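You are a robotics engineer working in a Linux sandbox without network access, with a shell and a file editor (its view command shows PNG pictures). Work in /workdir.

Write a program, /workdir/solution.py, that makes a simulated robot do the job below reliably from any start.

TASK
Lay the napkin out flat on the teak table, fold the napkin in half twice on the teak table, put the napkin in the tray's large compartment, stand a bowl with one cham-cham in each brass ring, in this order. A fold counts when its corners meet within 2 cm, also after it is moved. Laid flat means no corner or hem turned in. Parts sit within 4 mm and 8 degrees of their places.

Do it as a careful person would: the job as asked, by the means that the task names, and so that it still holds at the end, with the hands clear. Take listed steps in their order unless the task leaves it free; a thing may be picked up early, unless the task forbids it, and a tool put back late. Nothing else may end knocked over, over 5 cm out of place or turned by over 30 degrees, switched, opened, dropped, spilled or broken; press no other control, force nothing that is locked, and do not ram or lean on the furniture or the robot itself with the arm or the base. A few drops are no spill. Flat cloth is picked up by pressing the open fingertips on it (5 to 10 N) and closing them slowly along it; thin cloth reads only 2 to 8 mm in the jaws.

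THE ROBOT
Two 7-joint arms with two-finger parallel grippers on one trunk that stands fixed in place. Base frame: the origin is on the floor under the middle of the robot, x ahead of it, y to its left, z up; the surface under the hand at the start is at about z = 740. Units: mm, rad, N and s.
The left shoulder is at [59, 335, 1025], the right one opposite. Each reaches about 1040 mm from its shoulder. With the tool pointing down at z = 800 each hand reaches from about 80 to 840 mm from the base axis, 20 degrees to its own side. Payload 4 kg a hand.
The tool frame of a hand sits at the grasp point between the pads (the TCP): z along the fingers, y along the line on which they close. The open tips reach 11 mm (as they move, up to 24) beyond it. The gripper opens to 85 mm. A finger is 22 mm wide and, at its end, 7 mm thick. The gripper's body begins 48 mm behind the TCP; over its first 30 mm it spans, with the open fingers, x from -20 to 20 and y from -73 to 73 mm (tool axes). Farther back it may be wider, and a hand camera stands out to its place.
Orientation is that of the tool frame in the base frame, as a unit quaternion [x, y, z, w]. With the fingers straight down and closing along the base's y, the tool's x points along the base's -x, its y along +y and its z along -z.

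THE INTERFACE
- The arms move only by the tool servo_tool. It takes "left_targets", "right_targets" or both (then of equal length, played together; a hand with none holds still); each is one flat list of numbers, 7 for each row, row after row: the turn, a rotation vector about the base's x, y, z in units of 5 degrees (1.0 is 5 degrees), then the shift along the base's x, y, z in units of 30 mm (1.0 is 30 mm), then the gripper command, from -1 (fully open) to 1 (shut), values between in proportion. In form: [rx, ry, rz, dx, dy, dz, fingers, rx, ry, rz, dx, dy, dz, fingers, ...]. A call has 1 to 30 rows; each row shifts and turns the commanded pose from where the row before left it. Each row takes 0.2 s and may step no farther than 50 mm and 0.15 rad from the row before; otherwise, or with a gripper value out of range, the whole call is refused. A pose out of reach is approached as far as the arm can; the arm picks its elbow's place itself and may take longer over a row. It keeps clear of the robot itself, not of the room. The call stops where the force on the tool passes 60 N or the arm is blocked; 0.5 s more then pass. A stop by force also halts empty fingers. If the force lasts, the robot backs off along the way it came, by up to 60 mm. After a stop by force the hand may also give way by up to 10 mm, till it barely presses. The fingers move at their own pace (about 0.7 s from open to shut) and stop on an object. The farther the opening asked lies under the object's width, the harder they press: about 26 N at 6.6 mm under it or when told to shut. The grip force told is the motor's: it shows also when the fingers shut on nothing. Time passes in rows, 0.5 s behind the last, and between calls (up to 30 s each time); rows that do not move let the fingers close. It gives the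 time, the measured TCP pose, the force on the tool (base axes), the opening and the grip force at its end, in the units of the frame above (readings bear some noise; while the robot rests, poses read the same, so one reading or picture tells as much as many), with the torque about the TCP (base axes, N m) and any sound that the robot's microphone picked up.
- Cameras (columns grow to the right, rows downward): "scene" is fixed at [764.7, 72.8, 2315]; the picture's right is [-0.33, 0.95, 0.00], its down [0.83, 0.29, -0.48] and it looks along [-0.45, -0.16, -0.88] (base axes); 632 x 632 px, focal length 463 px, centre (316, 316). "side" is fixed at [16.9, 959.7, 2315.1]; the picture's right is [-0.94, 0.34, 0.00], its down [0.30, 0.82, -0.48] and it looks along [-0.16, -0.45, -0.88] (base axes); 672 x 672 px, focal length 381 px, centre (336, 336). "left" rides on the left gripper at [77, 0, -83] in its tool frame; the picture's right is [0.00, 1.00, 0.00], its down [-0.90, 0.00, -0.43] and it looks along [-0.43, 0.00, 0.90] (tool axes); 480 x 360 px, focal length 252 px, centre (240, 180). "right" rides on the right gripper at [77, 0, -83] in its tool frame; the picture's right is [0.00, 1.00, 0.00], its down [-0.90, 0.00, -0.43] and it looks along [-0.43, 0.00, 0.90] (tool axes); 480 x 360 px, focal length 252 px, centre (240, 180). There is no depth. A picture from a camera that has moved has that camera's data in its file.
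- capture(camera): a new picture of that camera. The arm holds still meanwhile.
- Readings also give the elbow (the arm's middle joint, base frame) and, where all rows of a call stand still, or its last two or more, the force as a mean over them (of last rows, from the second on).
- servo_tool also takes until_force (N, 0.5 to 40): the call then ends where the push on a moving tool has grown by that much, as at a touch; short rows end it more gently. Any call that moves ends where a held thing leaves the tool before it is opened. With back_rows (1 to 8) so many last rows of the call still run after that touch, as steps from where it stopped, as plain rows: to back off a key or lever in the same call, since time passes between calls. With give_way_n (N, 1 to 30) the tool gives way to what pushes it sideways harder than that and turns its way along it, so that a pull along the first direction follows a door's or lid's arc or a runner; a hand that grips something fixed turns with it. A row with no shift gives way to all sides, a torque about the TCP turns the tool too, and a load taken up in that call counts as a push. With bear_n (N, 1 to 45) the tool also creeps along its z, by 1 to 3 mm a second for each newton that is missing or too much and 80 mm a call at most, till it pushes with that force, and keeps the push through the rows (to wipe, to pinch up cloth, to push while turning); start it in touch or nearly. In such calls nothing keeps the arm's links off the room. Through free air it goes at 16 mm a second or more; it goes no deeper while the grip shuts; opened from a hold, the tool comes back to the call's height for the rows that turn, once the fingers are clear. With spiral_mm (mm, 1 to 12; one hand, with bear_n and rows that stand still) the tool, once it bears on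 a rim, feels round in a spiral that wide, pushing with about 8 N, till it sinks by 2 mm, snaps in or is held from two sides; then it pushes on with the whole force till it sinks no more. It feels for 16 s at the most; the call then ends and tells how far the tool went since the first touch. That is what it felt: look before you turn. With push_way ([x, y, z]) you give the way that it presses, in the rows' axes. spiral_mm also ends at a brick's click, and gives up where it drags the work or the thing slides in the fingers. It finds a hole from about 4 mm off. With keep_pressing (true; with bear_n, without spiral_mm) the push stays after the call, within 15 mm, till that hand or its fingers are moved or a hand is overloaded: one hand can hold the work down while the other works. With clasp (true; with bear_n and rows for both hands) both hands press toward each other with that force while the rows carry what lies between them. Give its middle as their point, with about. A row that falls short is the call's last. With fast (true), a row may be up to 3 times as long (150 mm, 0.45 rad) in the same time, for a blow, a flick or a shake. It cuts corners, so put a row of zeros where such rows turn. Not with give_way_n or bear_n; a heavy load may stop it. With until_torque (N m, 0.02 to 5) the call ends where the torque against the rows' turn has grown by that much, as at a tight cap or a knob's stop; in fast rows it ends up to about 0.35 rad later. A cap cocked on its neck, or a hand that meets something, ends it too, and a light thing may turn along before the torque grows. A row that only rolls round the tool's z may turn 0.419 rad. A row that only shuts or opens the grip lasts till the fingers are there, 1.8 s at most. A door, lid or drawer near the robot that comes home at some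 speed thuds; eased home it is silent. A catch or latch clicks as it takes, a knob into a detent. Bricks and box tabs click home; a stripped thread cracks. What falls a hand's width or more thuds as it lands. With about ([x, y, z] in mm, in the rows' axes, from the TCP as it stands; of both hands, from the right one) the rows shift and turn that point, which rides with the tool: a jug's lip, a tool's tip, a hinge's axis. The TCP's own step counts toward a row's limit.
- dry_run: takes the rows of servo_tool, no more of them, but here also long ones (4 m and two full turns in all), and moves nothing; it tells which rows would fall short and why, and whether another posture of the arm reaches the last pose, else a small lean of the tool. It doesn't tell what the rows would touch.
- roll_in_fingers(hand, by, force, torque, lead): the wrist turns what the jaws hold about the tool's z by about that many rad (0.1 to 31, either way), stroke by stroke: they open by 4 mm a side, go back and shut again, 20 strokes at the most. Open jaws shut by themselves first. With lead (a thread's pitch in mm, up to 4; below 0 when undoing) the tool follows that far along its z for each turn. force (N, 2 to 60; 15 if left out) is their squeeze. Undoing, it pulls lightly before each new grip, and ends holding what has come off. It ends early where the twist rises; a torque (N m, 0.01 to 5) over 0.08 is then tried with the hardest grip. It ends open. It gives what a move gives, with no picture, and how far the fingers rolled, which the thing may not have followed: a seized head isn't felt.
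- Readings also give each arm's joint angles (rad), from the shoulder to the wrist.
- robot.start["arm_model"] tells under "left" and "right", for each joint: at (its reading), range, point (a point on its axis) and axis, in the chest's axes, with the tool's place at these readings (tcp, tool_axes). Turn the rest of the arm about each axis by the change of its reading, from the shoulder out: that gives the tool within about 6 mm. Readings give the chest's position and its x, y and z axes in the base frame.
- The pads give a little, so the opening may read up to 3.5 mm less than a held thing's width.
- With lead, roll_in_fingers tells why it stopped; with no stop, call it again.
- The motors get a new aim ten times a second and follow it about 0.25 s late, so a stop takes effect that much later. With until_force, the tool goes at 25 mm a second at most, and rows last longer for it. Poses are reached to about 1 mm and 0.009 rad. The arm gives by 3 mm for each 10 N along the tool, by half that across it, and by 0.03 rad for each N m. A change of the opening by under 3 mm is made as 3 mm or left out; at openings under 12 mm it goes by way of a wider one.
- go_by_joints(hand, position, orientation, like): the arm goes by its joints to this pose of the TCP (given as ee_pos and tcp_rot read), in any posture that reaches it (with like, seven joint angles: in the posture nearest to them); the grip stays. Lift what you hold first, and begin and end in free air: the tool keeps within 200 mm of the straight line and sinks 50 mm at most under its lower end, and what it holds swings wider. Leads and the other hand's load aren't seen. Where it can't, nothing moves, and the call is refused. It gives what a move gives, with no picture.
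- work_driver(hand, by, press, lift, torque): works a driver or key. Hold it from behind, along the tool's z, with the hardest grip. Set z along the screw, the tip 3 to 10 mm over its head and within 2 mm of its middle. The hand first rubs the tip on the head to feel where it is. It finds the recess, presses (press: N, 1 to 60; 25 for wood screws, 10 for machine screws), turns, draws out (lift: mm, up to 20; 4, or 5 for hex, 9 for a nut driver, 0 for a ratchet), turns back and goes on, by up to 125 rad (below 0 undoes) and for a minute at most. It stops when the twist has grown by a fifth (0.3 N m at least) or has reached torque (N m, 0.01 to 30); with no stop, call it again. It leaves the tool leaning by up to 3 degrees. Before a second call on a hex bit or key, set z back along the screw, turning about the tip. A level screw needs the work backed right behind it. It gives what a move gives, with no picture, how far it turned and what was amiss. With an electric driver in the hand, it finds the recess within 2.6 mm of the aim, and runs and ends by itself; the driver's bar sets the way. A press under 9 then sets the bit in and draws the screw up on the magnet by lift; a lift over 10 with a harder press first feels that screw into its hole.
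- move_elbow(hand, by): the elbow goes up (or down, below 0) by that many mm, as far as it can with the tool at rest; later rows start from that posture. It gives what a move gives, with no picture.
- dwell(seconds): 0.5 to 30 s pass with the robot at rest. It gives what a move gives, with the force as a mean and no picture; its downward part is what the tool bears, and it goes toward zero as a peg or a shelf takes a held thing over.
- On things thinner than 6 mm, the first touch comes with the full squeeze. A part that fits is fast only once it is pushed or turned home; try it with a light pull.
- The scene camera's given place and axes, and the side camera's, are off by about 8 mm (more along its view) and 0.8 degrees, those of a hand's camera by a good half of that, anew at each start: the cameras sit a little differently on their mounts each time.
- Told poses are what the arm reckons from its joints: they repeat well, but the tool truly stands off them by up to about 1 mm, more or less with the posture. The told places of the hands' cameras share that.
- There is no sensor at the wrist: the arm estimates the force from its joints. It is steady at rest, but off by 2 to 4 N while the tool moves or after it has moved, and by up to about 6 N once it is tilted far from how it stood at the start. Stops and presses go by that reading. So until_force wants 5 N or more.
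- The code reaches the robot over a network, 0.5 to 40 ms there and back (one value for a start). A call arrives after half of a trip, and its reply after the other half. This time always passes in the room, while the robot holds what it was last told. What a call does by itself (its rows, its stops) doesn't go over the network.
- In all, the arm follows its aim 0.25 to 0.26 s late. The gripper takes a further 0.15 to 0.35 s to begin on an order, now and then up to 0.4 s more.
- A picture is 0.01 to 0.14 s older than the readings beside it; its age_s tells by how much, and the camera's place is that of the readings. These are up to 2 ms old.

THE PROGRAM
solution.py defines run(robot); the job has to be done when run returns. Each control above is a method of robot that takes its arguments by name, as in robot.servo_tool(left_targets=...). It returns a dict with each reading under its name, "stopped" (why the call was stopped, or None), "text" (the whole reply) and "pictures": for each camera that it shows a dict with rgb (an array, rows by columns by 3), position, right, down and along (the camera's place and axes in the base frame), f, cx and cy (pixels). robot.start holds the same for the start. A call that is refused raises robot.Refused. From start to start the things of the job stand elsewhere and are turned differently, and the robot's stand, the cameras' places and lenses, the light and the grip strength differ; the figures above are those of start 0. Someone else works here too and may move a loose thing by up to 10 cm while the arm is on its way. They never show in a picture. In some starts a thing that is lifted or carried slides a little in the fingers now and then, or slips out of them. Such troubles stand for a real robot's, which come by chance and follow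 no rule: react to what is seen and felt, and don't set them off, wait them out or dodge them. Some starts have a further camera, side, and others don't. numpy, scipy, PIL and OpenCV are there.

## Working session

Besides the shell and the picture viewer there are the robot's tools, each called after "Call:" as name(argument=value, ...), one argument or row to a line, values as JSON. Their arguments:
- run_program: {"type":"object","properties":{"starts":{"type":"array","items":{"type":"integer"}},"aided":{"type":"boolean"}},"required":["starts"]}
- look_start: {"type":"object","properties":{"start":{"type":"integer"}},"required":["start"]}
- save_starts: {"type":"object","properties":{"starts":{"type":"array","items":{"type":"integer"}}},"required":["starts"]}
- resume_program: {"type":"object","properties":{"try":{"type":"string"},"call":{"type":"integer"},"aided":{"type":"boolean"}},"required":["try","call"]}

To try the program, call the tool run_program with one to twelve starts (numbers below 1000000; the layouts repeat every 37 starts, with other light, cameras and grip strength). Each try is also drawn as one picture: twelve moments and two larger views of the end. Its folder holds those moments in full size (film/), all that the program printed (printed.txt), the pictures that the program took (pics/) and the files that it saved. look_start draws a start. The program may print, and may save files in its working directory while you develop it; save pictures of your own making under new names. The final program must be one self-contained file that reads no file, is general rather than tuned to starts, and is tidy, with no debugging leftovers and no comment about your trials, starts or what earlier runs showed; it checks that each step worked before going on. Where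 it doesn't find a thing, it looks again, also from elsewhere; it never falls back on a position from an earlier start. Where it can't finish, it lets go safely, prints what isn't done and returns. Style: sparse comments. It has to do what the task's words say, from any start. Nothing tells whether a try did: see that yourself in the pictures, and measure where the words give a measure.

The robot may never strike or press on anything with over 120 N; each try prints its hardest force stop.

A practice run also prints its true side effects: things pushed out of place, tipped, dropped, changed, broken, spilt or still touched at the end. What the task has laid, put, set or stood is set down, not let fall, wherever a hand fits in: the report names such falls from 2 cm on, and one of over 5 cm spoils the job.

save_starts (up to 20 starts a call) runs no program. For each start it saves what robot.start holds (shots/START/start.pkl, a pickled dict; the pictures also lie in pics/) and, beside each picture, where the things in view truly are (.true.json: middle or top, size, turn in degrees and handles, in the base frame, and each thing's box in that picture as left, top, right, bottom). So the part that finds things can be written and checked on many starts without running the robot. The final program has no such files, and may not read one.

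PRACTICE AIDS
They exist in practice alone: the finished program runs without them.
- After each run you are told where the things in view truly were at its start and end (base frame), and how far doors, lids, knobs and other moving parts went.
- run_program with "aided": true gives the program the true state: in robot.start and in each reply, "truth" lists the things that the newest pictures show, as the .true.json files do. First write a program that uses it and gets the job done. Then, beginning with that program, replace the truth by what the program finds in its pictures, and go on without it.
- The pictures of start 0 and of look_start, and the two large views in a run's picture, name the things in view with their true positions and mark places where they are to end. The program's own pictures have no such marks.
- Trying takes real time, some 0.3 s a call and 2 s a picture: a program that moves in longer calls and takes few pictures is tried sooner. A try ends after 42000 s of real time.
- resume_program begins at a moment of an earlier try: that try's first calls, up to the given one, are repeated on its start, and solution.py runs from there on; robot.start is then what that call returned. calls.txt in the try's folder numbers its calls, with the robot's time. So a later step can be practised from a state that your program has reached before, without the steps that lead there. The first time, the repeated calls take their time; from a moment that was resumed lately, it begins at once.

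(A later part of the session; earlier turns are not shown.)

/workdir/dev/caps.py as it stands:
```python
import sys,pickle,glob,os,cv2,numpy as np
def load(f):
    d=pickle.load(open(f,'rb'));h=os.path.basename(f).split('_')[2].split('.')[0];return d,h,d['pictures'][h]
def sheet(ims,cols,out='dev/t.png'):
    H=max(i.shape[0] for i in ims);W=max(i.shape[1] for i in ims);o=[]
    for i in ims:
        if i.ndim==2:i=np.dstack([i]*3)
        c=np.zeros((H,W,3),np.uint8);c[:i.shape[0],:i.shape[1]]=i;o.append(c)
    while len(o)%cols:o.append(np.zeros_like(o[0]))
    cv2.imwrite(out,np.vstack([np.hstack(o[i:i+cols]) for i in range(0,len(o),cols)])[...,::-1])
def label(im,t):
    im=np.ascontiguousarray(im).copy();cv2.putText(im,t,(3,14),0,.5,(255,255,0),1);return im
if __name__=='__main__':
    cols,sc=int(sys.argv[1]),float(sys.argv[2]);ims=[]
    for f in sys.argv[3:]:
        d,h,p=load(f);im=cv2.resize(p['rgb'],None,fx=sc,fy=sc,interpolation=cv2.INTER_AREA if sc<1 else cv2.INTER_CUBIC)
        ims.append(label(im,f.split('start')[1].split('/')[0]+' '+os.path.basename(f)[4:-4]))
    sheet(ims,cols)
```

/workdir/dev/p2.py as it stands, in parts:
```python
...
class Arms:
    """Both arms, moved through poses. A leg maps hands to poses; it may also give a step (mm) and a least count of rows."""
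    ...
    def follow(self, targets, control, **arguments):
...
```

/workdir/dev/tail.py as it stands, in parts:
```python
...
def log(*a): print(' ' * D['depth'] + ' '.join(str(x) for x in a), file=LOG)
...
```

View /workdir/dev/t.png

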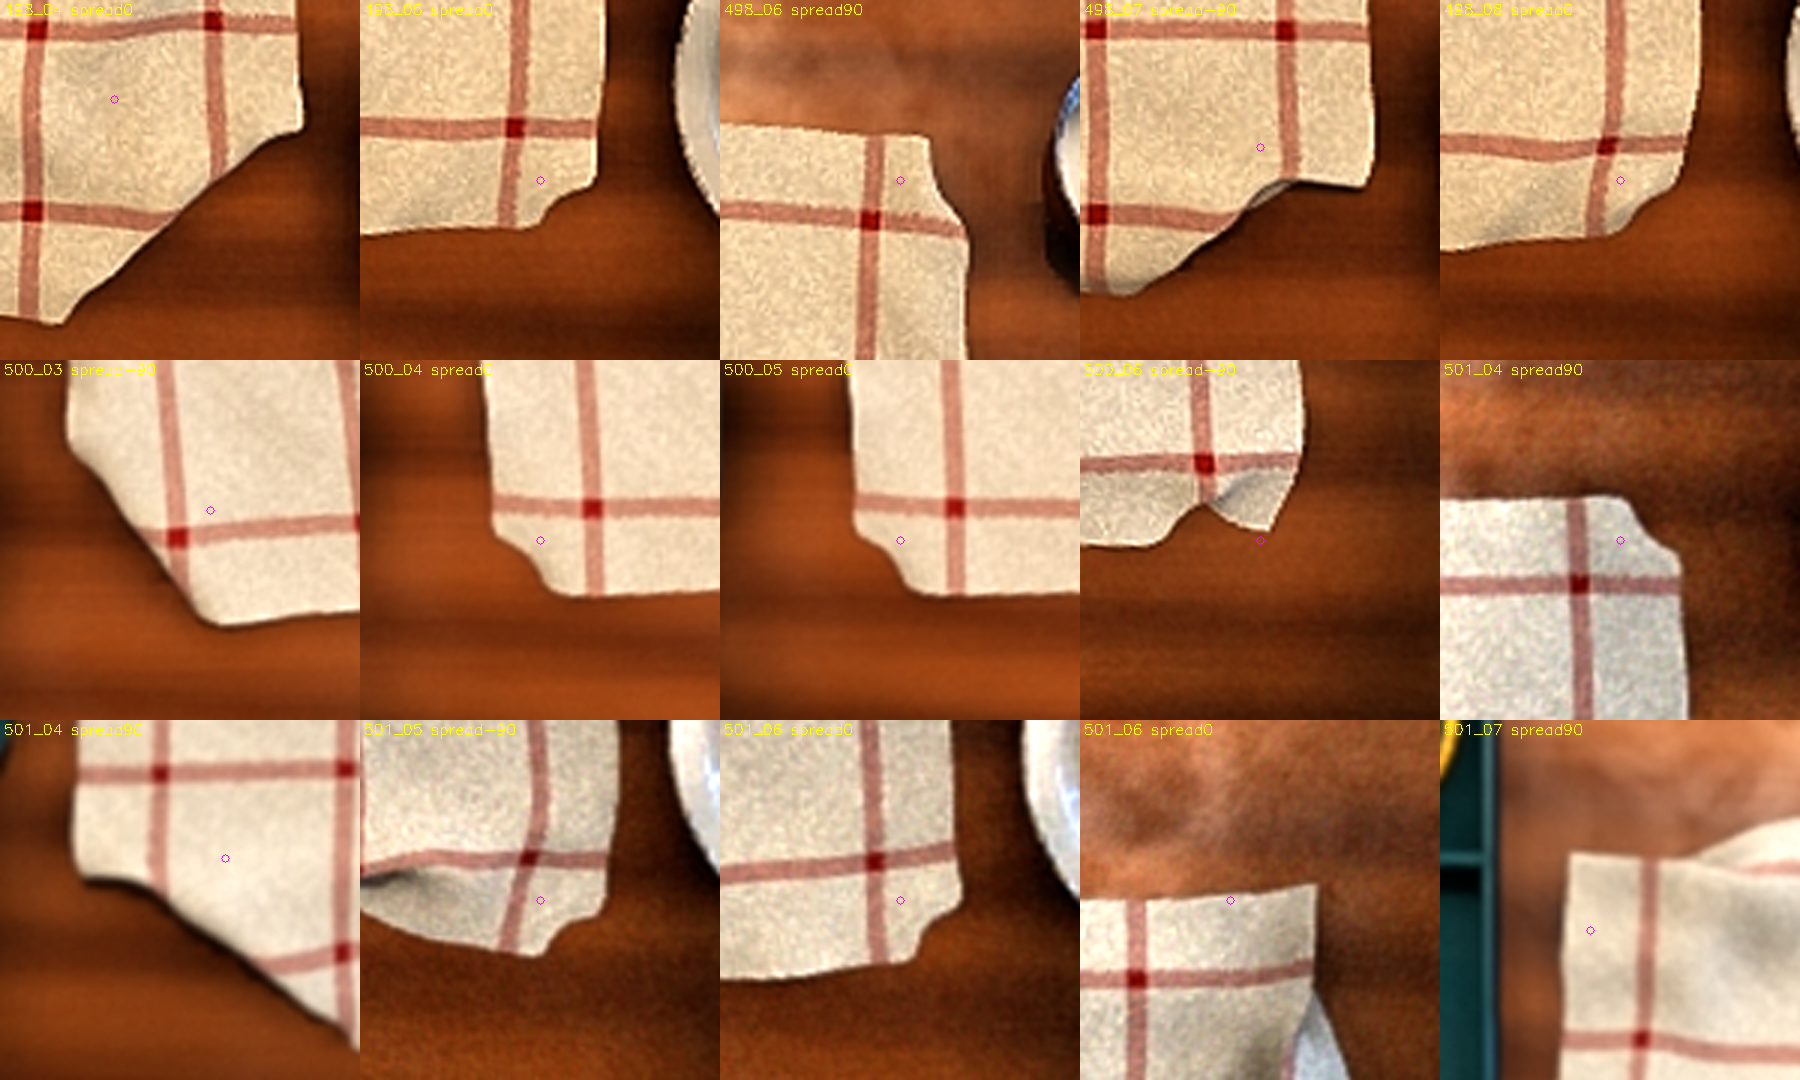

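```bash
cd /workdir && cat dev/t16.py; for s in 485 486 491 495 496 497 499 500 505; do echo "== $s"; awk '/= TRUE \[/{last=$0} /> fold_first/{f=1; print last} f{print} /= TRUE \[/{if(f){exit}}' runs/047_start$s/log.txt | grep -v "cap_\|look_at\|= cloth\|> fold" | awk 'NR==1||NR==2||NR==6||/TRUE/||/w[12]\.[0-9]\/.*w[12]/' | cut -c1-200 | sed -n '1,3p;$p'; done
```

```text
import sys,glob,pickle,numpy as np
for r in sorted(sum([glob.glob(a) for a in sys.argv[1:]],[])):
    fs=sorted(glob.glob(r+'/cloth_*.pkl'));ds=[pickle.load(open(f,'rb')) for f in fs]
    for a,b in zip(ds,ds[1:]):
        if not b['truth'] or not a['truth']: continue
        p,q=(np.array(d['truth'][0]['own_corners']) for d in (a,b))
        if b['after'].startswith('fold_first'):
            far=p[:,0]>p[:,0].mean();left=p[:,1]>p[:,1].mean()
            try: print(r[5:],'fold1 open %.2f'%a['truth'][0]['lies_open'],'top-bottom L,R',[(q[far&s]-q[~far&s])[0].astype(int).tolist() for s in (left,~left)],b['after'][10:])
            except Exception as e: print(r,'?')
== 485
= TRUE [[649, -241, 741], [646, 66, 742], [336, 75, 741], [337, -240, 741]] 0.97 747.0 meet [307, 310, 315, 312, 445, 435]
 > pinch {'left': array([491.8,  57.6, 741.4,  89.4,   0. ,   0. ,  46. ]), 'right': array([ 491. , -225.4,  741.4,  -90.6,    0. ,    0. ,   46. ])}
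  #38 servo 70.4 l [493.8  56.6 765.4] F[ 0.6 -1.6  3. ] w2.0/40.1 r [ 493.5 -224.8  765.6] F[1.3 0.7 6.1] w2.0/40.1  
= TRUE [[521, -231, 742], [516, 81, 742], [510, 91, 741], [518, -227, 741]] 0.5 756.0 meet [312, 12, 318, 5, 322, 308]
== 486
= TRUE [[711, -210, 741], [702, 102, 741], [395, 104, 741], [399, -207, 742]] 0.99 749.0 meet [312, 307, 311, 312, 445, 433]
 > pinch {'left': array([548.7,  88.6, 741.4,  89.4,   0. ,   0. ,  46. ]), 'right': array([ 555.2, -189.2,  741.4,  -90.6,    0. ,    0. ,   46. ])}
  #97 servo 189.4 l [552.2  87.4 765.2] F[-0.9 -0.2  4.7] w2.0/33.9 r [ 557.  -188.   765.3] F[-0.4  1.1  6.8] w2.0/34.4  
= TRUE [[579, -213, 742], [570, 100, 741], [560, 112, 745], [574, -205, 741]] 0.51 755.0 meet [313, 16, 317, 9, 326, 305]
== 491
= TRUE [[315, 78, 741], [315, -226, 741], [628, -220, 745], [618, 79, 741]] 0.98 751.0 meet [304, 313, 299, 303, 432, 430]
 > pinch {'left': array([477.1,  73.1, 741.4,  89.9,   0. ,   0. ,  46. ]), 'right': array([ 472.5, -213.7,  741.4,  -90.1,    0. ,    0. ,   46. ])}
  #135 servo 269.6 l [482.3  71.5 765.2] F[0.8 0.4 5. ] w2.0/35.8 r [ 482.1 -215.5  765.1] F[ 0.6 -0.5  5.5] w2.0/35.9  
= TRUE [[499, 97, 744], [497, -212, 761], [473, -211, 750], [464, 91, 743]] 0.56 761.0 meet [309, 26, 302, 36, 309, 305]
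== 495
= TRUE [[681, -244, 741], [699, 62, 741], [387, 90, 741], [375, -224, 741]] 0.97 752.0 meet [307, 313, 314, 307, 445, 432]
 > pinch {'left': array([541.2,  61.8, 741.4,  85.8,   0. ,   0. ,  46. ]), 'right': array([ 525.8, -215.8,  741.4,  -94.2,    0. ,    0. ,   46. ])}
  #39 servo 74.4 l [542.3  61.3 765.6] F[-2.4  0.6  4.6] w2.0/36.5 r [ 526.9 -214.7  764.9] F[-1.6 -0.4  5.7] w2.0/33.7  
= TRUE [[563, -225, 741], [559, 86, 743], [555, 96, 741], [559, -221, 741]] 0.5 755.0 meet [311, 11, 317, 6, 321, 307]
== 496
= TRUE [[635, -240, 741], [634, 66, 741], [324, 82, 741], [320, -233, 741]] 0.99 749.0 meet [306, 310, 315, 315, 448, 434]
 > pinch {'left': array([481.2,  59.6, 741.4,  87.8,   0. ,   0. ,  46. ]), 'right': array([ 477.4, -221.8,  741.4,  -92.2,    0. ,    0. ,   46. ])}
  #46 servo 85.6 l [482.7  59.7 765.4] F[-2.2  0.7  5.8] w2.0/25.1 r [ 477.5 -221.5  765.3] F[-0.2 -0.4  5.8] w2.0/26.0  
= TRUE [[516, -228, 742], [505, 84, 742], [504, 92, 741], [510, -226, 741]] 0.5 756.0 meet [312, 8, 318, 6, 320, 310]
== 497
= TRUE [[430, 139, 741], [425, -176, 743], [738, -184, 741], [744, 124, 741]] 0.99 749.0 meet [315, 313, 308, 314, 446, 438]
 > pinch {'left': array([589.5, 116.7, 741.4,  88. ,   0. ,   0. ,  46. ]), 'right': array([ 587.6, -163.4,  741.4,  -92. ,    0. ,    0. ,   46. ])}
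  #120 servo 240.0 l [593.4 115.2 765.9] F[-0.1 -0.9  4.6] w7.9/8.8 r [ 592.2 -161.4  765.3] F[ 0.2 -1.3  4.6] w1.9/28.6  
= TRUE [[600, 155, 741], [621, -162, 741], [589, -175, 741], [594, 137, 743]] 0.53 756.0 meet [318, 35, 312, 19, 330, 300]
== 499
= TRUE [[345, -271, 741], [656, -284, 741], [681, 17, 747], [374, 44, 741]] 0.98 748.0 meet [311, 302, 308, 316, 443, 433]
 > pinch {'left': array([529.3,  14.3, 741.4,  86.3,   0. ,   0. ,  46. ]), 'right': array([ 509.3, -264.8,  741.4,  -93.7,    0. ,    0. ,   46. ])}
  #68 servo 127.9 l [532.1  13.8 765.1] F[-1.8  1.1  5.7] w2.0/30.0 r [ 512.  -264.2  765.5] F[-1.9  1.5  6.5] w7.6/27.1  
= TRUE [[544, -285, 741], [509, -284, 741], [558, 20, 747], [550, 33, 741]] 0.5 772.0 meet [35, 308, 16, 318, 305, 320]
== 500
= TRUE [[386, 33, 741], [408, -275, 741], [719, -262, 741], [697, 37, 741]] 0.98 752.0 meet [309, 311, 300, 311, 445, 425]
 > pinch {'left': array([546.3,  25.8, 741.4,  93.4,   0. ,   0. ,  46. ]), 'right': array([ 565.7, -259. ,  741.4,  -86.6,    0. ,    0. ,   46. ])}
  #97 servo 206.2 l [549.   24.5 765.6] F[-2.  -0.4  4.1] w2.0/43.9 r [ 569.6 -260.6  765.8] F[0.8 0.6 4.1] w2.0/43.7  
= TRUE [[561, 60, 741], [572, -250, 752], [550, -275, 742], [566, 35, 742]] 0.51 758.0 meet [310, 35, 310, 26, 335, 285]
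== 505
= TRUE [[307, -112, 741], [619, -98, 742], [611, 207, 741], [303, 203, 741]] 0.99 754.0 meet [312, 305, 308, 315, 441, 436]
 > pinch {'left': array([466. , 190. , 741.4,  91.5,   0. ,   0. ,  46. ]), 'right': array([467. , -89.2, 741.4, -88.5,   0. ,   0. ,  46. ])}
  #75 servo 151.1 l [470.  191.2 765.6] F[-0.5  0.7  4.3] w2.1/38.7 r [469.6 -88.1 765.3] F[-1.1 -2.4  7.4] w2.1/37.7  
= TRUE [[475, -128, 741], [479, -103, 744], [463, 205, 742], [503, 188, 741]] 0.52 756.0 meet [25, 308, 43, 317, 333, 292]
```

```bash
cd /workdir && r=runs/047_start; ls ${r}491/cloth* ${r}497/cloth* | tr '\n' ' '; python3 dev/cl.py 5 380 ${r}491/cloth_07.pkl ${r}497/cloth_07.pkl ${r}499/cloth_04.pkl ${r}500/cloth_06.pkl ${r}505/cloth_05.pkl ${r}491/cloth_08.pkl ${r}497/cloth_08.pkl ${r}499/cloth_05.pkl ${r}500/cloth_07.pkl ${r}505/cloth_06.pkl
```

```text
runs/047_start491/cloth_01.pkl runs/047_start491/cloth_02.pkl runs/047_start491/cloth_03.pkl runs/047_start491/cloth_04.pkl runs/047_start491/cloth_05.pkl runs/047_start491/cloth_06.pkl runs/047_start491/cloth_07.pkl runs/047_start491/cloth_08.pkl runs/047_start491/cloth_09.pkl runs/047_start497/cloth_01.pkl runs/047_start497/cloth_02.pkl runs/047_start497/cloth_03.pkl runs/047_start497/cloth_04.pkl runs/047_start497/cloth_05.pkl runs/047_start497/cloth_06.pkl runs/047_start497/cloth_07.pkl runs/047_start497/cloth_08.pkl 
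```

View /workdir/dev/t.png

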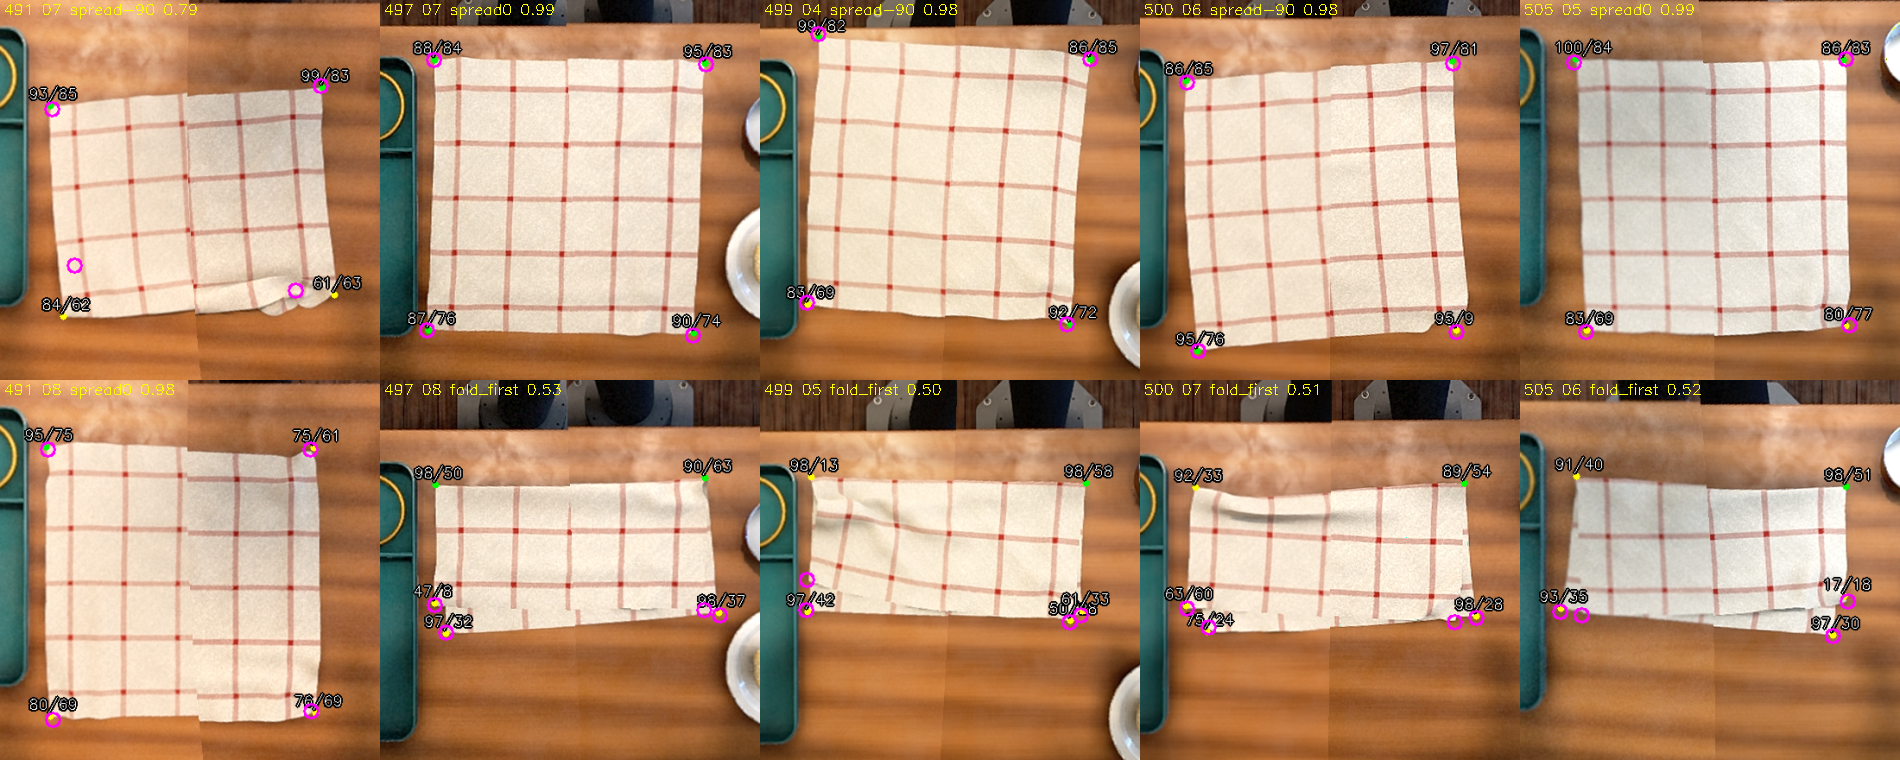

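```bash
cd /workdir && python3 - <<'E'
import re,glob,numpy as np
for r in sorted(glob.glob('runs/047_start*')):
    L=open(r+'/log.txt').read().split('\n');o=[]
    for i,l in enumerate(L):
        if l.strip().startswith('> pinch'):
            g={h:np.array([float(x) for x in v.split(',')]) for h,v in re.findall(r"'(left|right)': array\(\[([^\]]*)\]",l)[::-1]}
            n=[x for x in L[i+1:i+5] if 'servo' in x and re.search(r'7[89]\d\.\d? *\]',x)]
            if not n: continue
            m={h:np.array([float(x) for x in v.split()]) for h,v in re.findall(r" (l|r) \[([^\]]*)\]",n[0])}
            o.append(' '.join(f"{h[0]}{np.round(m[h[0]][:2]-g[h][:2]).astype(int).tolist()}" for h in g if abs(g[h][4:6]).max()<1 and h[0] in m).replace(', ',','))
    print(r[-3:],' | '.join(o))
E
awk '/> fold_first/{f=1} f{print} /= TRUE \[/{if(f){exit}}' runs/047_start491/log.txt | cut -c1-200
```

```text
485 r[1,0] l[1,0] | r[1,0] l[1,0] | 
486 r[0,1] l[0,0] | r[0,-1] l[1,0] | r[1,0] l[2,-1] | r[2,0] l[3,-1] | r[2,1] l[4,-1] |  | 
491 r[2,0] l[0,0] | r[3,-1] l[2,0] | r[4,-1] l[2,-1] | r[5,-2] l[3,0] | r[7,-2] l[4,0] | r[8,-2] l[4,-1] | r[8,-2] l[4,-1]
495 r[0,-1] l[-1,0] | r[0,0] l[0,0] | 
496 r[-1,0] l[0,0] | r[0,0] l[2,1] |  | 
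497 r[1,0] l[-1,-1] | r[0,1] l[1,0] | r[2,1] l[1,0] | r[3,2] l[3,-2] | r[3,2] l[2,-1] | r[4,2] l[4,-1]
498 r[0,0] l[-2,0] | r[-1,0] l[-2,0] | r[0,0] l[-2,0] | r[2,0] l[-2,1] | r[2,0] l[-3,0]
499 r[0,1] l[1,1] | r[0,1] l[2,2] | r[2,0] l[2,1] | 
500 r[0,-1] l[1,0] | r[0,-1] l[1,0] | r[1,-2] l[2,1] | r[3,-1] l[3,2] | r[3,-1] l[2,0]
501 r[-1,0] l[-1,0] | r[0,0] l[0,0] | r[-2,0] l[1,0] | r[0,-1] l[1,1] | r[1,0] l[0,0] | r[1,0] l[1,1]
505 r[1,0] l[-1,2] | r[1,0] l[0,2] | r[2,0] l[0,2] | r[3,0] l[2,2]
507 r[0,-1] l[-1,0] | r[0,-2] l[0,0] | r[0,-2] l[3,2] | r[1,-2] l[3,2] | r[1,-2] l[1,2]
> fold_first
 > pinch {'left': array([477.1,  73.1, 741.4,  89.9,   0. ,   0. ,  46. ]), 'right': array([ 472.5, -213.7,  741.4,  -90.1,    0. ,    0. ,   46. ])}
  #132 servo 261.1 l [481.1  72.4 863.5] F[1.  1.1 1.4] w46.5/0.1 r [ 481.4 -216.1  863.1] F[-0.1 -1.   1.2] w45.5/0.0  
  #133 servo 262.4 l [480.7  72.  790.7] F[ 0.6 -0.5  0.2] w46.5/0.0 r [ 481.  -215.8  789.9] F[ 0.  -1.1  2. ] w45.5/0.1  
  #134 servo 263.9 l [481.2  71.7 763.1] F[2.1 1.4 1. ] w46.5/0.1 r [ 481.2 -215.2  762.8] F[ 0.2 -1.   5.2] w45.5/0.7  
  #135 servo 269.6 l [482.3  71.5 765.2] F[0.8 0.4 5. ] w2.0/35.8 r [ 482.1 -215.5  765.1] F[ 0.6 -0.5  5.5] w2.0/35.9  
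  #136 servo 270.6 l [480.7  72.1 770.5] F[1.2 1.  1.2] w2.0/36.5 r [ 481.4 -215.5  770.8] F[ 0.5  0.  -0.4] w2.0/35.6  
  #137 servo 271.5 l [481.7  71.9 788. ] F[1.3 0.8 0.5] w2.0/35.5 r [ 480.8 -215.9  788.2] F[ 1.4 -0.5 -0.7] w2.0/35.0  
 #138 servo 278.8 l [418.9  80.6 826.4] F[1.8 0.5 0.2] w2.0/36.2 r [ 418.4 -206.6  825.3] F[-0.1 -0.4  0.6] w2.0/35.7  
 #139 servo 280.8 l [357.   80.9 780.1] F[ 1.6  1.6 -0.3] w2.0/36.2 r [ 356.5 -206.7  779. ] F[ 2.5 -1.2  1. ] w2.0/35.6  
 #140 servo 283.3 l [314.1  80.6 827.7] F[ 0.8  1.  -0.9] w24.1/0.2 r [ 314.1 -206.2  826.3] F[-0.6 -0.3 -1. ] w24.1/0.1  
> look_at_napkin
 #141 servo 284.0 l [314.3  80.3 866. ] F[0.7 0.1 0.5] w24.1/0.2 r [ 313.8 -206.5  865.8] F[0.5 0.3 0.8] w24.1/0.0  
 #142 servo 286.5 l [431.8  94.1 986.5] F[ 0.4 -0.4 -0.5] w85.1/0.1 r [ 436.5 -219.6  986. ] F[ 0.7 -0.9  0.1] w85.1/0.2  
 #143 cap_018_left_look_at_napkin.pkl
 #144 cap_019_right_look_at_napkin.pkl
= cloth [416.3 -60.1] area 0.578 True flat False rect [177.1 320.2] quad [[327, -219], [501, -219], [504, 100], [334, 100]] [([329, -219], 0.92, 0.45), ([500, -221], 0.95, 0.57), ([504, 99], 0.95, 0.7
= TRUE [[499, 97, 744], [497, -212, 761], [473, -211, 750], [464, 91, 743]] 0.56 761.0 meet [309, 26, 302, 36, 309, 305]
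```

```bash
cd /workdir
ls runs/047_start501/film | head -20; python3 - <<'E'
import glob,pickle,numpy as np,cv2
from scipy.spatial.transform import Rotation as R
for r in ('491','497'):
  for h in ('left','right'):
    o=[]
    for f in sorted(glob.glob(f'/workdir/runs/047_start{r}/cap_*_{h}_look_at*.pkl')):
        d=pickle.load(open(f,'rb'));q=R.from_quat(d[h+'_tcp_rot'])
        if not o: q0=q
        o.append((q*q0.inv()).as_rotvec(degrees=True).round(1).tolist())
    print(r,h,o)
a=[cv2.imread(f) for f in sorted(glob.glob('/workdir/shots/20/pics/*s[ci][ed]*.png'))]
cv2.imwrite('/workdir/dev/t.png',np.hstack([cv2.resize(x,(900,900),interpolation=cv2.INTER_CUBIC) for x in a]))
E
```

```text
00_0s.png
01_25s.png
02_42s.png
03_66s.png
04_83s.png
05_112s.png
06_136s.png
07_175s.png
08_211s.png
09_271s.png
10_319s.png
11_385s.png
491 left [[0.0, 0.0, 0.0], [0.1, -0.1, 0.0], [0.2, -0.1, 0.2], [0.1, 0.1, -0.2], [0.0, -0.2, -0.1], [0.2, -0.2, 0.0], [0.4, -0.3, -0.2], [0.2, -0.1, -0.2]]
491 right [[0.0, 0.0, 0.0], [0.1, -0.1, -0.0], [-0.1, -0.1, 0.2], [-0.2, -0.3, 0.1], [-0.2, -0.0, 0.4], [-0.1, -0.4, 0.0], [0.1, -0.3, 0.2], [-0.1, -0.3, 0.4]]
497 left [[0.0, 0.0, 0.0], [0.2, 0.2, 0.1], [-0.2, 0.0, 0.1], [0.1, 0.1, -0.0], [-0.2, 0.2, -0.0], [-0.2, -0.1, 0.2], [-0.0, 0.1, -0.3], [-0.2, -0.1, 0.0]]
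497 right [[0.0, 0.0, 0.0], [0.1, 0.1, 0.2], [-0.0, 0.2, -0.2], [0.1, 0.2, -0.1], [-0.0, -0.1, -0.3], [-0.1, 0.1, -0.2], [-0.1, 0.1, 0.1], [-0.2, 0.2, -0.1]]
```

View /workdir/dev/t.png

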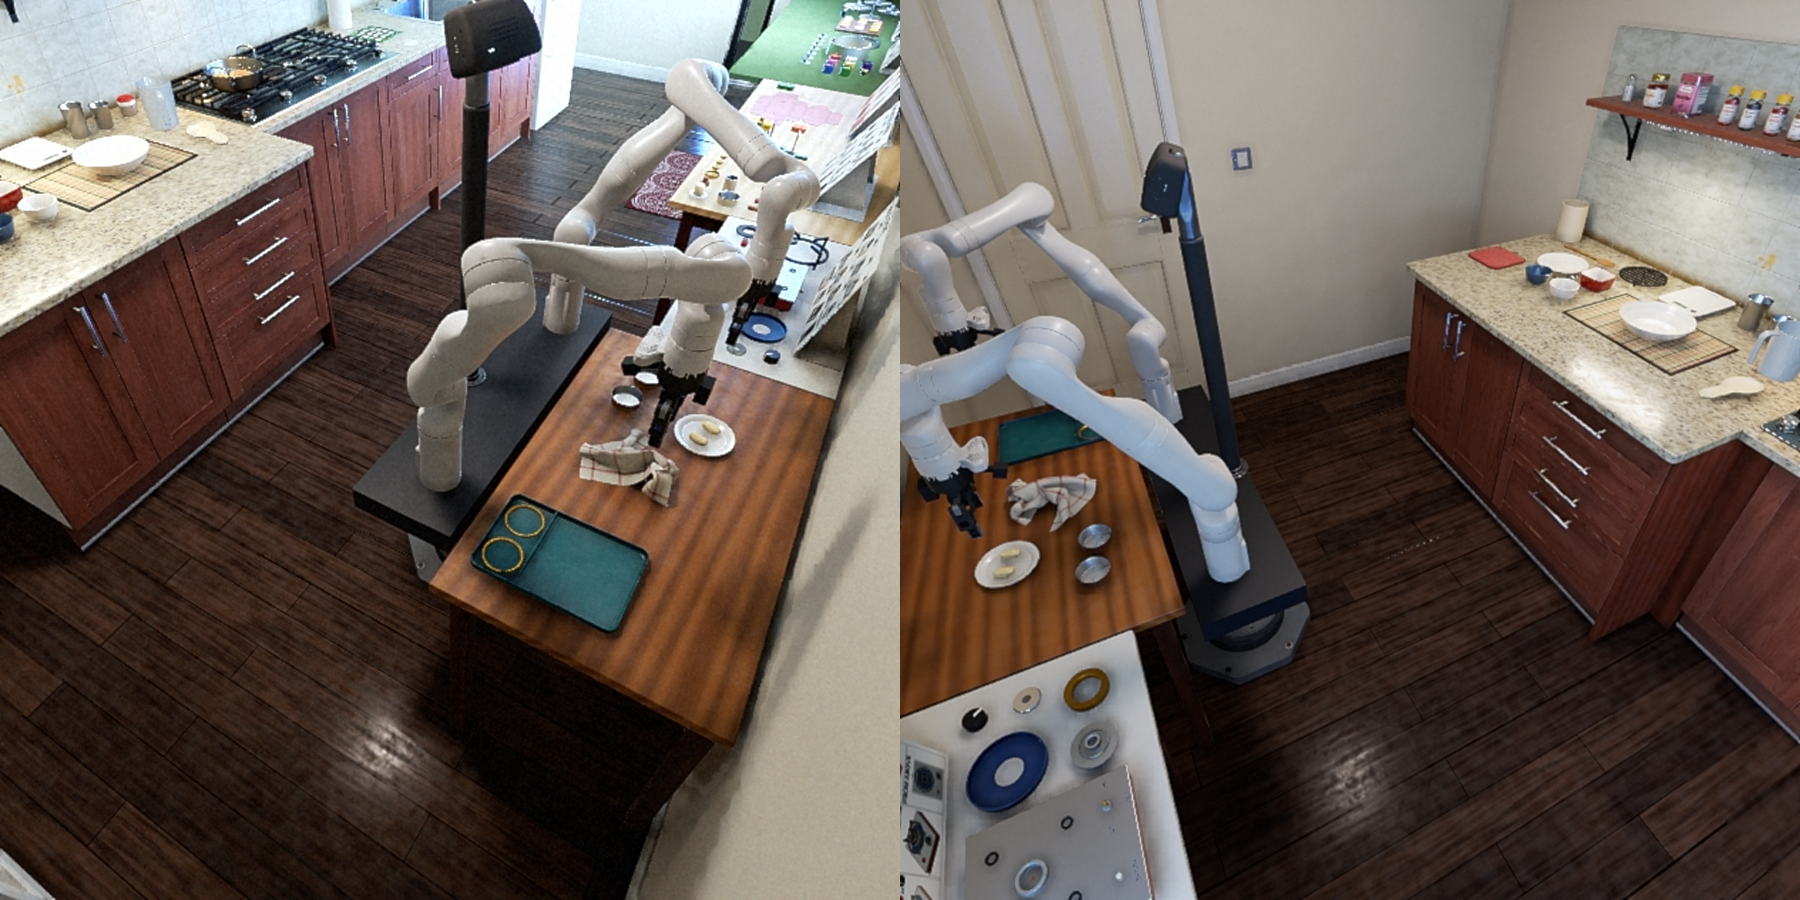

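```bash
cd /workdir && cat dev/x11.py; ls -d runs/04[2-6]*; ls runs/045_start454 runs/046* | tr '\n' ' '; cat dev/emb.py
```

```text
def trial(robot):
    scene, f = resumed(robot); arms = scene.arms
    V = (RUN - 42) % 3; D['tag'] = f' V{V}'
    cloth = scene.look_at_napkin()
    _s = f.stretch
    def hung():
        rep = robot.r.capture(camera='scene'); D['calls'] += 1
        c = np.array([t for t in rep['truth'] if t['name'] == 'napkin'][0]['own_corners']); log('RESULT hung', (c - [*f.middle, 740]).round().astype(int).tolist())
    def stretch(half, xy, h):
        hold = _s(half, xy, h); arms.move(hold.but(wider=-3 * (V > 0)).at(xy, h + 30 * (V > 0))); hung()
        if V:
            d = [None, np.array([90, 0, 0]), np.array([0, 0, 110])][V] / 30
            rows = [x for k in (0.5, -1, 1, -1, 1, -1, 1, -1, 0.5, 0, 0, 0, 0, 0, 0) for x in (0, 0, 0, *(float(v) for v in k * d), 1)]
            arms.reading.update(robot.servo_tool(left_targets=rows, right_targets=rows, fast=True)); hung()
        return hold
    f.stretch = stretch
    f.spread(f.corner_grips(f.hems(cloth)[0]), 0)
    scene.look_at_napkin()
runs/042_start466
runs/043_start466
runs/044_start466
runs/045_start454
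runs/046_start454
runs/045_start454: calls.txt cap_000_left_look_at_napkin.pkl cap_001_right_look_at_napkin.pkl cap_002_left_look_at_napkin.pkl cap_003_right_look_at_napkin.pkl cloth_01.pkl cloth_02.pkl film film.png log.txt pics printed.txt solution.py state_3_spread.pkl  runs/046_start454: calls.txt cap_000_left_look_at_napkin.pkl cap_001_right_look_at_napkin.pkl cap_002_left_look_at_napkin.pkl cap_003_right_look_at_napkin.pkl cloth_01.pkl cloth_02.pkl film film.png log.txt pics printed.txt solution.py state_3_spread.pkl # usage: emb.py state.pkl... -> dev/states.py  (states as literals, keyed by (start, call))
import sys,pickle,base64,re
out={}
for f in sys.argv[1:]:
    s=int(f.split('start')[1].split('/')[0]);out[s]=base64.b64encode(open(f,'rb').read()).decode()
open('/workdir/dev/states.py','w').write('STATES = '+repr(out)+'''
def resumed(robot):
    import base64
    d = pickle.loads(base64.b64decode(STATES[START]))
    arms = Arms.__new__(Arms); arms.robot, arms.reading, arms.offsets, arms.pose = robot, dict(robot.start), d['offsets'], d['pose']; D['arms'] = arms
    scene = Scene(arms)
    for k in ('table', 'tray', 'plate', 'bowls', 'napkin'): setattr(scene, k, d[k])
    return scene, Folder(scene, Server(scene))
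def side_pose(hand, at, direction, distance=300, lean=60):
    d = way(direction); p = pose((0, 0), 0, nearest([direction + 180 + k * 360 for k in (-1, 0, 1)], 180 * SIDE[hand]), OPEN, lean * d)
    tcp, turn = tool_frame(p)
    p[:3] = at - turn.apply(CAMERA_AT + distance * np.array([-0.174, 0, 0.985])) - tcp
    return p
''')
```

```bash
cd /workdir && for s in 486 491 497 500 485 495; do echo == $s; grep -h "= cloth\|= TRUE \[" runs/047_start$s/log.txt | paste - - | awk '{print}' | python3 -c "
import sys,re
for i,l in enumerate(sys.stdin):
    a=float(re.search(r'area ([\d.]+)',l)[1])
    if a>0.93: print(i+1,re.search(r'= cloth (\[.*?\])',l)[1],a,re.search(r'flat \w+',l)[0],re.findall(r'\(\[(-?\d+), (-?\d+)\], ([\d.-]+), ([\d.-]+)\)',l).__repr__().replace(\"'\",'').replace(' ',''),l.split(']]')[-1].strip().replace(' ',''))
"; done
```

```text
== 486
4 [544.8 -59.3] 0.959 flat False [(389,-211,0.92,0.82),(700,-197,0.84,0.73),(694,108,0.76,0.62),(400,100,0.87,0.85)] 0.94764.0meet[312,307,293,314,441,426]
5 [544.9 -58. ] 1.016 flat False [(389,-216,0.87,0.79),(699,-204,0.85,0.77),(701,96,0.98,0.78),(387,96,0.97,0.84)] 1.0746.0meet[312,306,315,316,447,436]
6 [554.  -50.7] 1.009 flat True [(401,-204,0.98,0.82),(714,-207,0.98,0.72),(703,99,0.85,0.81),(393,100,0.94,0.84)] 0.99749.0meet[312,307,311,312,445,433]
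== 491
4 [460.1 -62.9] 0.955 flat False [(299,-209,0.95,0.85),(614,-185,0.68,0.35),(606,93,0.83,0.77),(318,84,0.81,0.65),(308,33,0.38,0.28)] 0.9758.0meet[293,279,284,294,426,385]
5 [451.7 -53.8] 0.995 flat False [(301,-216,0.98,0.81),(613,-191,0.83,0.7),(572,111,0.88,0.61),(299,98,0.85,0.78)] 0.95771.0meet[313,298,269,310,414,427]
6 [445.3 -46. ] 1.007 flat False [(284,-200,0.99,0.84),(596,-193,0.85,0.67),(589,121,0.84,0.76),(283,75,0.8,0.43)] 0.97758.0meet[313,311,301,275,437,411]
8 [470.3 -71.4] 1.032 flat True [(312,-228,0.95,0.75),(624,-224,0.8,0.69),(620,84,0.76,0.69),(313,82,0.75,0.61)] 0.98751.0meet[304,313,299,303,432,430]
== 497
4 [578.  -13.9] 0.993 flat False [(423,-173,0.9,0.79),(718,-174,0.92,0.6),(738,133,0.98,0.84),(423,140,0.85,0.83)] 0.96756.0meet[316,315,294,309,442,430]
5 [581.8 -20.7] 0.939 flat False [(422,-156,0.77,0.08),(716,-185,0.87,0.7),(736,125,0.98,0.83),(424,118,0.87,0.42)] 0.91757.0meet[314,269,297,313,422,421]
6 [583.5 -17. ] 0.995 flat False [(432,-176,0.98,0.85),(731,-176,0.96,0.18),(744,130,0.88,0.78),(431,138,0.96,0.86)] 0.97755.0meet[317,281,308,311,422,438]
7 [582.5 -23. ] 1.027 flat True [(425,-175,0.88,0.84),(738,-182,0.87,0.76),(741,125,0.9,0.74),(429,138,0.95,0.83)] 0.99749.0meet[315,313,308,314,446,438]
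== 500
3 [ 519.1 -113.7] 0.939 flat False [(366,-265,0.96,0.88),(684,-216,0.67,0.37),(680,29,0.58,0.19),(375,36,0.81,0.84),(370,-37,0.35,0.1)] 0.9761.0meet[284,247,302,303,432,366]
4 [534.  -97.3] 1.019 flat False [(380,-259,0.99,0.87),(672,-244,0.33,0.29),(696,-222,0.55,0.36),(684,67,0.95,0.77),(378,50,0.9,0.78)] 0.98750.0meet[299,293,307,307,445,407]
5 [543.3 -99.4] 1.036 flat False [(388,-260,0.98,0.86),(676,-252,0.31,0.18),(704,-229,0.45,0.36),(697,62,0.97,0.79),(382,55,0.94,0.86)] 0.99747.0meet[297,296,315,314,446,417]
6 [ 549.4 -117. ] 1.025 flat True [(407,-276,0.86,0.85),(719,-263,0.95,0.76),(695,37,0.95,0.09),(383,32,0.97,0.81)] 0.98752.0meet[309,311,300,311,445,425]
== 485
3 [491.1 -83.6] 1.032 flat True [(336,-242,0.89,0.84),(648,-244,0.93,0.85),(648,66,0.85,0.81),(337,75,0.81,0.81)] 0.97747.0meet[307,310,315,312,445,435]
== 495
3 [535.2 -76.4] 1.011 flat True [(377,-223,0.85,0.8),(681,-249,0.86,0.74),(699,60,0.82,0.76),(386,89,0.9,0.83)] 0.97752.0meet[307,313,314,307,445,432]
```

```bash
cd /workdir && grep -B3 "= cloth \[544.9" runs/047_start486/log.txt | cut -c1-330; cat dev/vt.py | head -30; sed -n 1,30p dev/t17.py
```

```text
 #71 servo 138.8 l [544.2 101.3 985.8] F[-0.1 -0.7 -1.4] w85.1/0.1 r [ 544.1 -210.4  984.8] F[ 0.6  0.3 -0.7] w85.1/0.1  
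 #72 cap_010_left_look_at_napkin.pkl
 #73 cap_011_right_look_at_napkin.pkl
= cloth [544.9 -58. ] area 1.016 True flat False rect [312. 320.] quad [[389, -217], [705, -206], [704, 96], [386, 94]] [([389, -216], 0.87, 0.79), ([699, -204], 0.85, 0.77), ([701, 96], 0.98, 0.78), ([387, 96], 0.97, 0.84)]
import sys,glob,pickle,os,time
sys.path.insert(0,'/workdir/dev')
from caps import *
exec(open('/workdir/dev/p1.py').read())
np.set_printoptions(precision=1,suppress=True)
_O={}
def offs(s):
    if s not in _O:
        f=f'/workdir/dev/off/{s}.pkl'
        if not os.path.exists(f):
            os.makedirs('/workdir/dev/off',exist_ok=True)
            d=pickle.load(open(f'/workdir/shots/{s}/start.pkl','rb'));pickle.dump({h:mount_offset(d['pictures'][h]) for h in HANDS},open(f,'wb'))
        _O[s]=pickle.load(open(f,'rb'))
    return _O[s]
def shot(f):
    d,h,p=load(f)
    o=d['offsets'] if 'offsets' in d else offs(int(f.split('start')[1].split('/')[0]))
    T={}
    for t in d.get('truth',[]):T.setdefault(t['name'],[]).append(t)
    return Shot(p,o[h]),T
def px(plan,p): return tuple(int(round(v)) for v in ((np.array(p[:2])-plan.origin)/plan.scale)[::-1])
def img(plan): return np.ascontiguousarray((255*np.clip(plan.rgb/max(np.percentile(plan.rgb,99),1),0,1)**.8).astype('u1'))
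def draw(c,T=None):
    im=img(c.plan)
    for p in c.outline[::3]: cv2.circle(im,px(c.plan,p),0,(0,255,255),-1)
    for k in c.corners:
        u=px(c.plan,k.place);cv2.circle(im,u,3,(0,255,0) if k.clean else (255,255,0),-1)
        cv2.putText(im,f'{k.square*100:.0f}/{k.pattern*100:.0f}',px(c.plan,k.place-16*k.inward+[4,-18]),0,.4,(255,255,255),1)
    if T and 'napkin' in T:
        for q in T['napkin'][0]['own_corners']: cv2.circle(im,px(c.plan,q),5,(255,0,255),1)
src=open('/workdir/dev/t15.py').read().split('for tx,ty')[0];exec(src)
import json
class FakeArms(Arms):
    def __init__(s): s.pose={h:aside(h) for h in HANDS};s.reading={h+'_joint angles':[0]*7 for h in HANDS};s.reset()
    def reset(s): s.gap=999;s.lean=0;s.step=0;s.rows=0;s.bad=0;s.low=0
    def width(s,h): return 2.0
    def force(s,h): return np.array([0,0,7.5*(s.pose[h][2]<746)])
    def play(s,path):
        s.rows+=len(path)+1.5
        for a,b in zip(path,path[1:]):
            s.pose.update(b);s.gap=min(s.gap,gap(s.pose))
            for h in b:
                s.step=max(s.step,norm(tool_frame(a[h])[0]-tool_frame(b[h])[0]),50/.15*(tool_frame(a[h])[1]*tool_frame(b[h])[1].inv()).magnitude())
                if b[h][6]<60: s.lean=max(s.lean,norm(b[h][4:6]));s.low=max(s.low,norm(b[h][4:6])*(b[h][2]<755))
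                tcp,turn=tool_frame(b[h]);s.bad=max(s.bad,norm(tcp-WRIST*turn.apply([0,0,1])-SHOULDER[h]))
class Rect:
    def __init__(s,c,hx,hy): s.centre=np.array(c,float);s.q=s.centre+np.array([(-hx,-hy),(hx,-hy),(hx,hy),(-hx,hy)])
    def quadrangle(s): return s.q
    def stripe(s,p,a): return p
    def tips(s): return {'left':Corner(0,s.q[3],way(-90),way(0)),'right':Corner(1,s.q[0],way(0),way(90))}
tables=set()
for k in range(37):
    d=json.load(open(glob.glob(f'/workdir/shots/{k}/pics/*scene*.true.json')[0]));d=d if isinstance(d,list) else d['things']
    tables|={tuple((t.get('centre') or t.get('top'))[:2]) for t in d if t['name']=='teak table'}
for c in sorted(tables):
    c=np.array(c);arms=FakeArms();sc=Scene(arms);sc.table=c+np.outer((-.5,.5),TABLE_SIZE);sc.tray=c+(-100,-308)+np.outer((-.5,.5),TRAY_SIZE);sc.plate=c+(0,260);sc.bowls=[]
    f=Folder(sc,None);out=[];flat=Rect(f.middle,155,155)
    f.stretch=lambda half,xy,h:by_corners(114)
    def draw(h):
        f.pinch_corners({h:f.corner_grips(flat.tips())[h]});f.draw_out(h)
```

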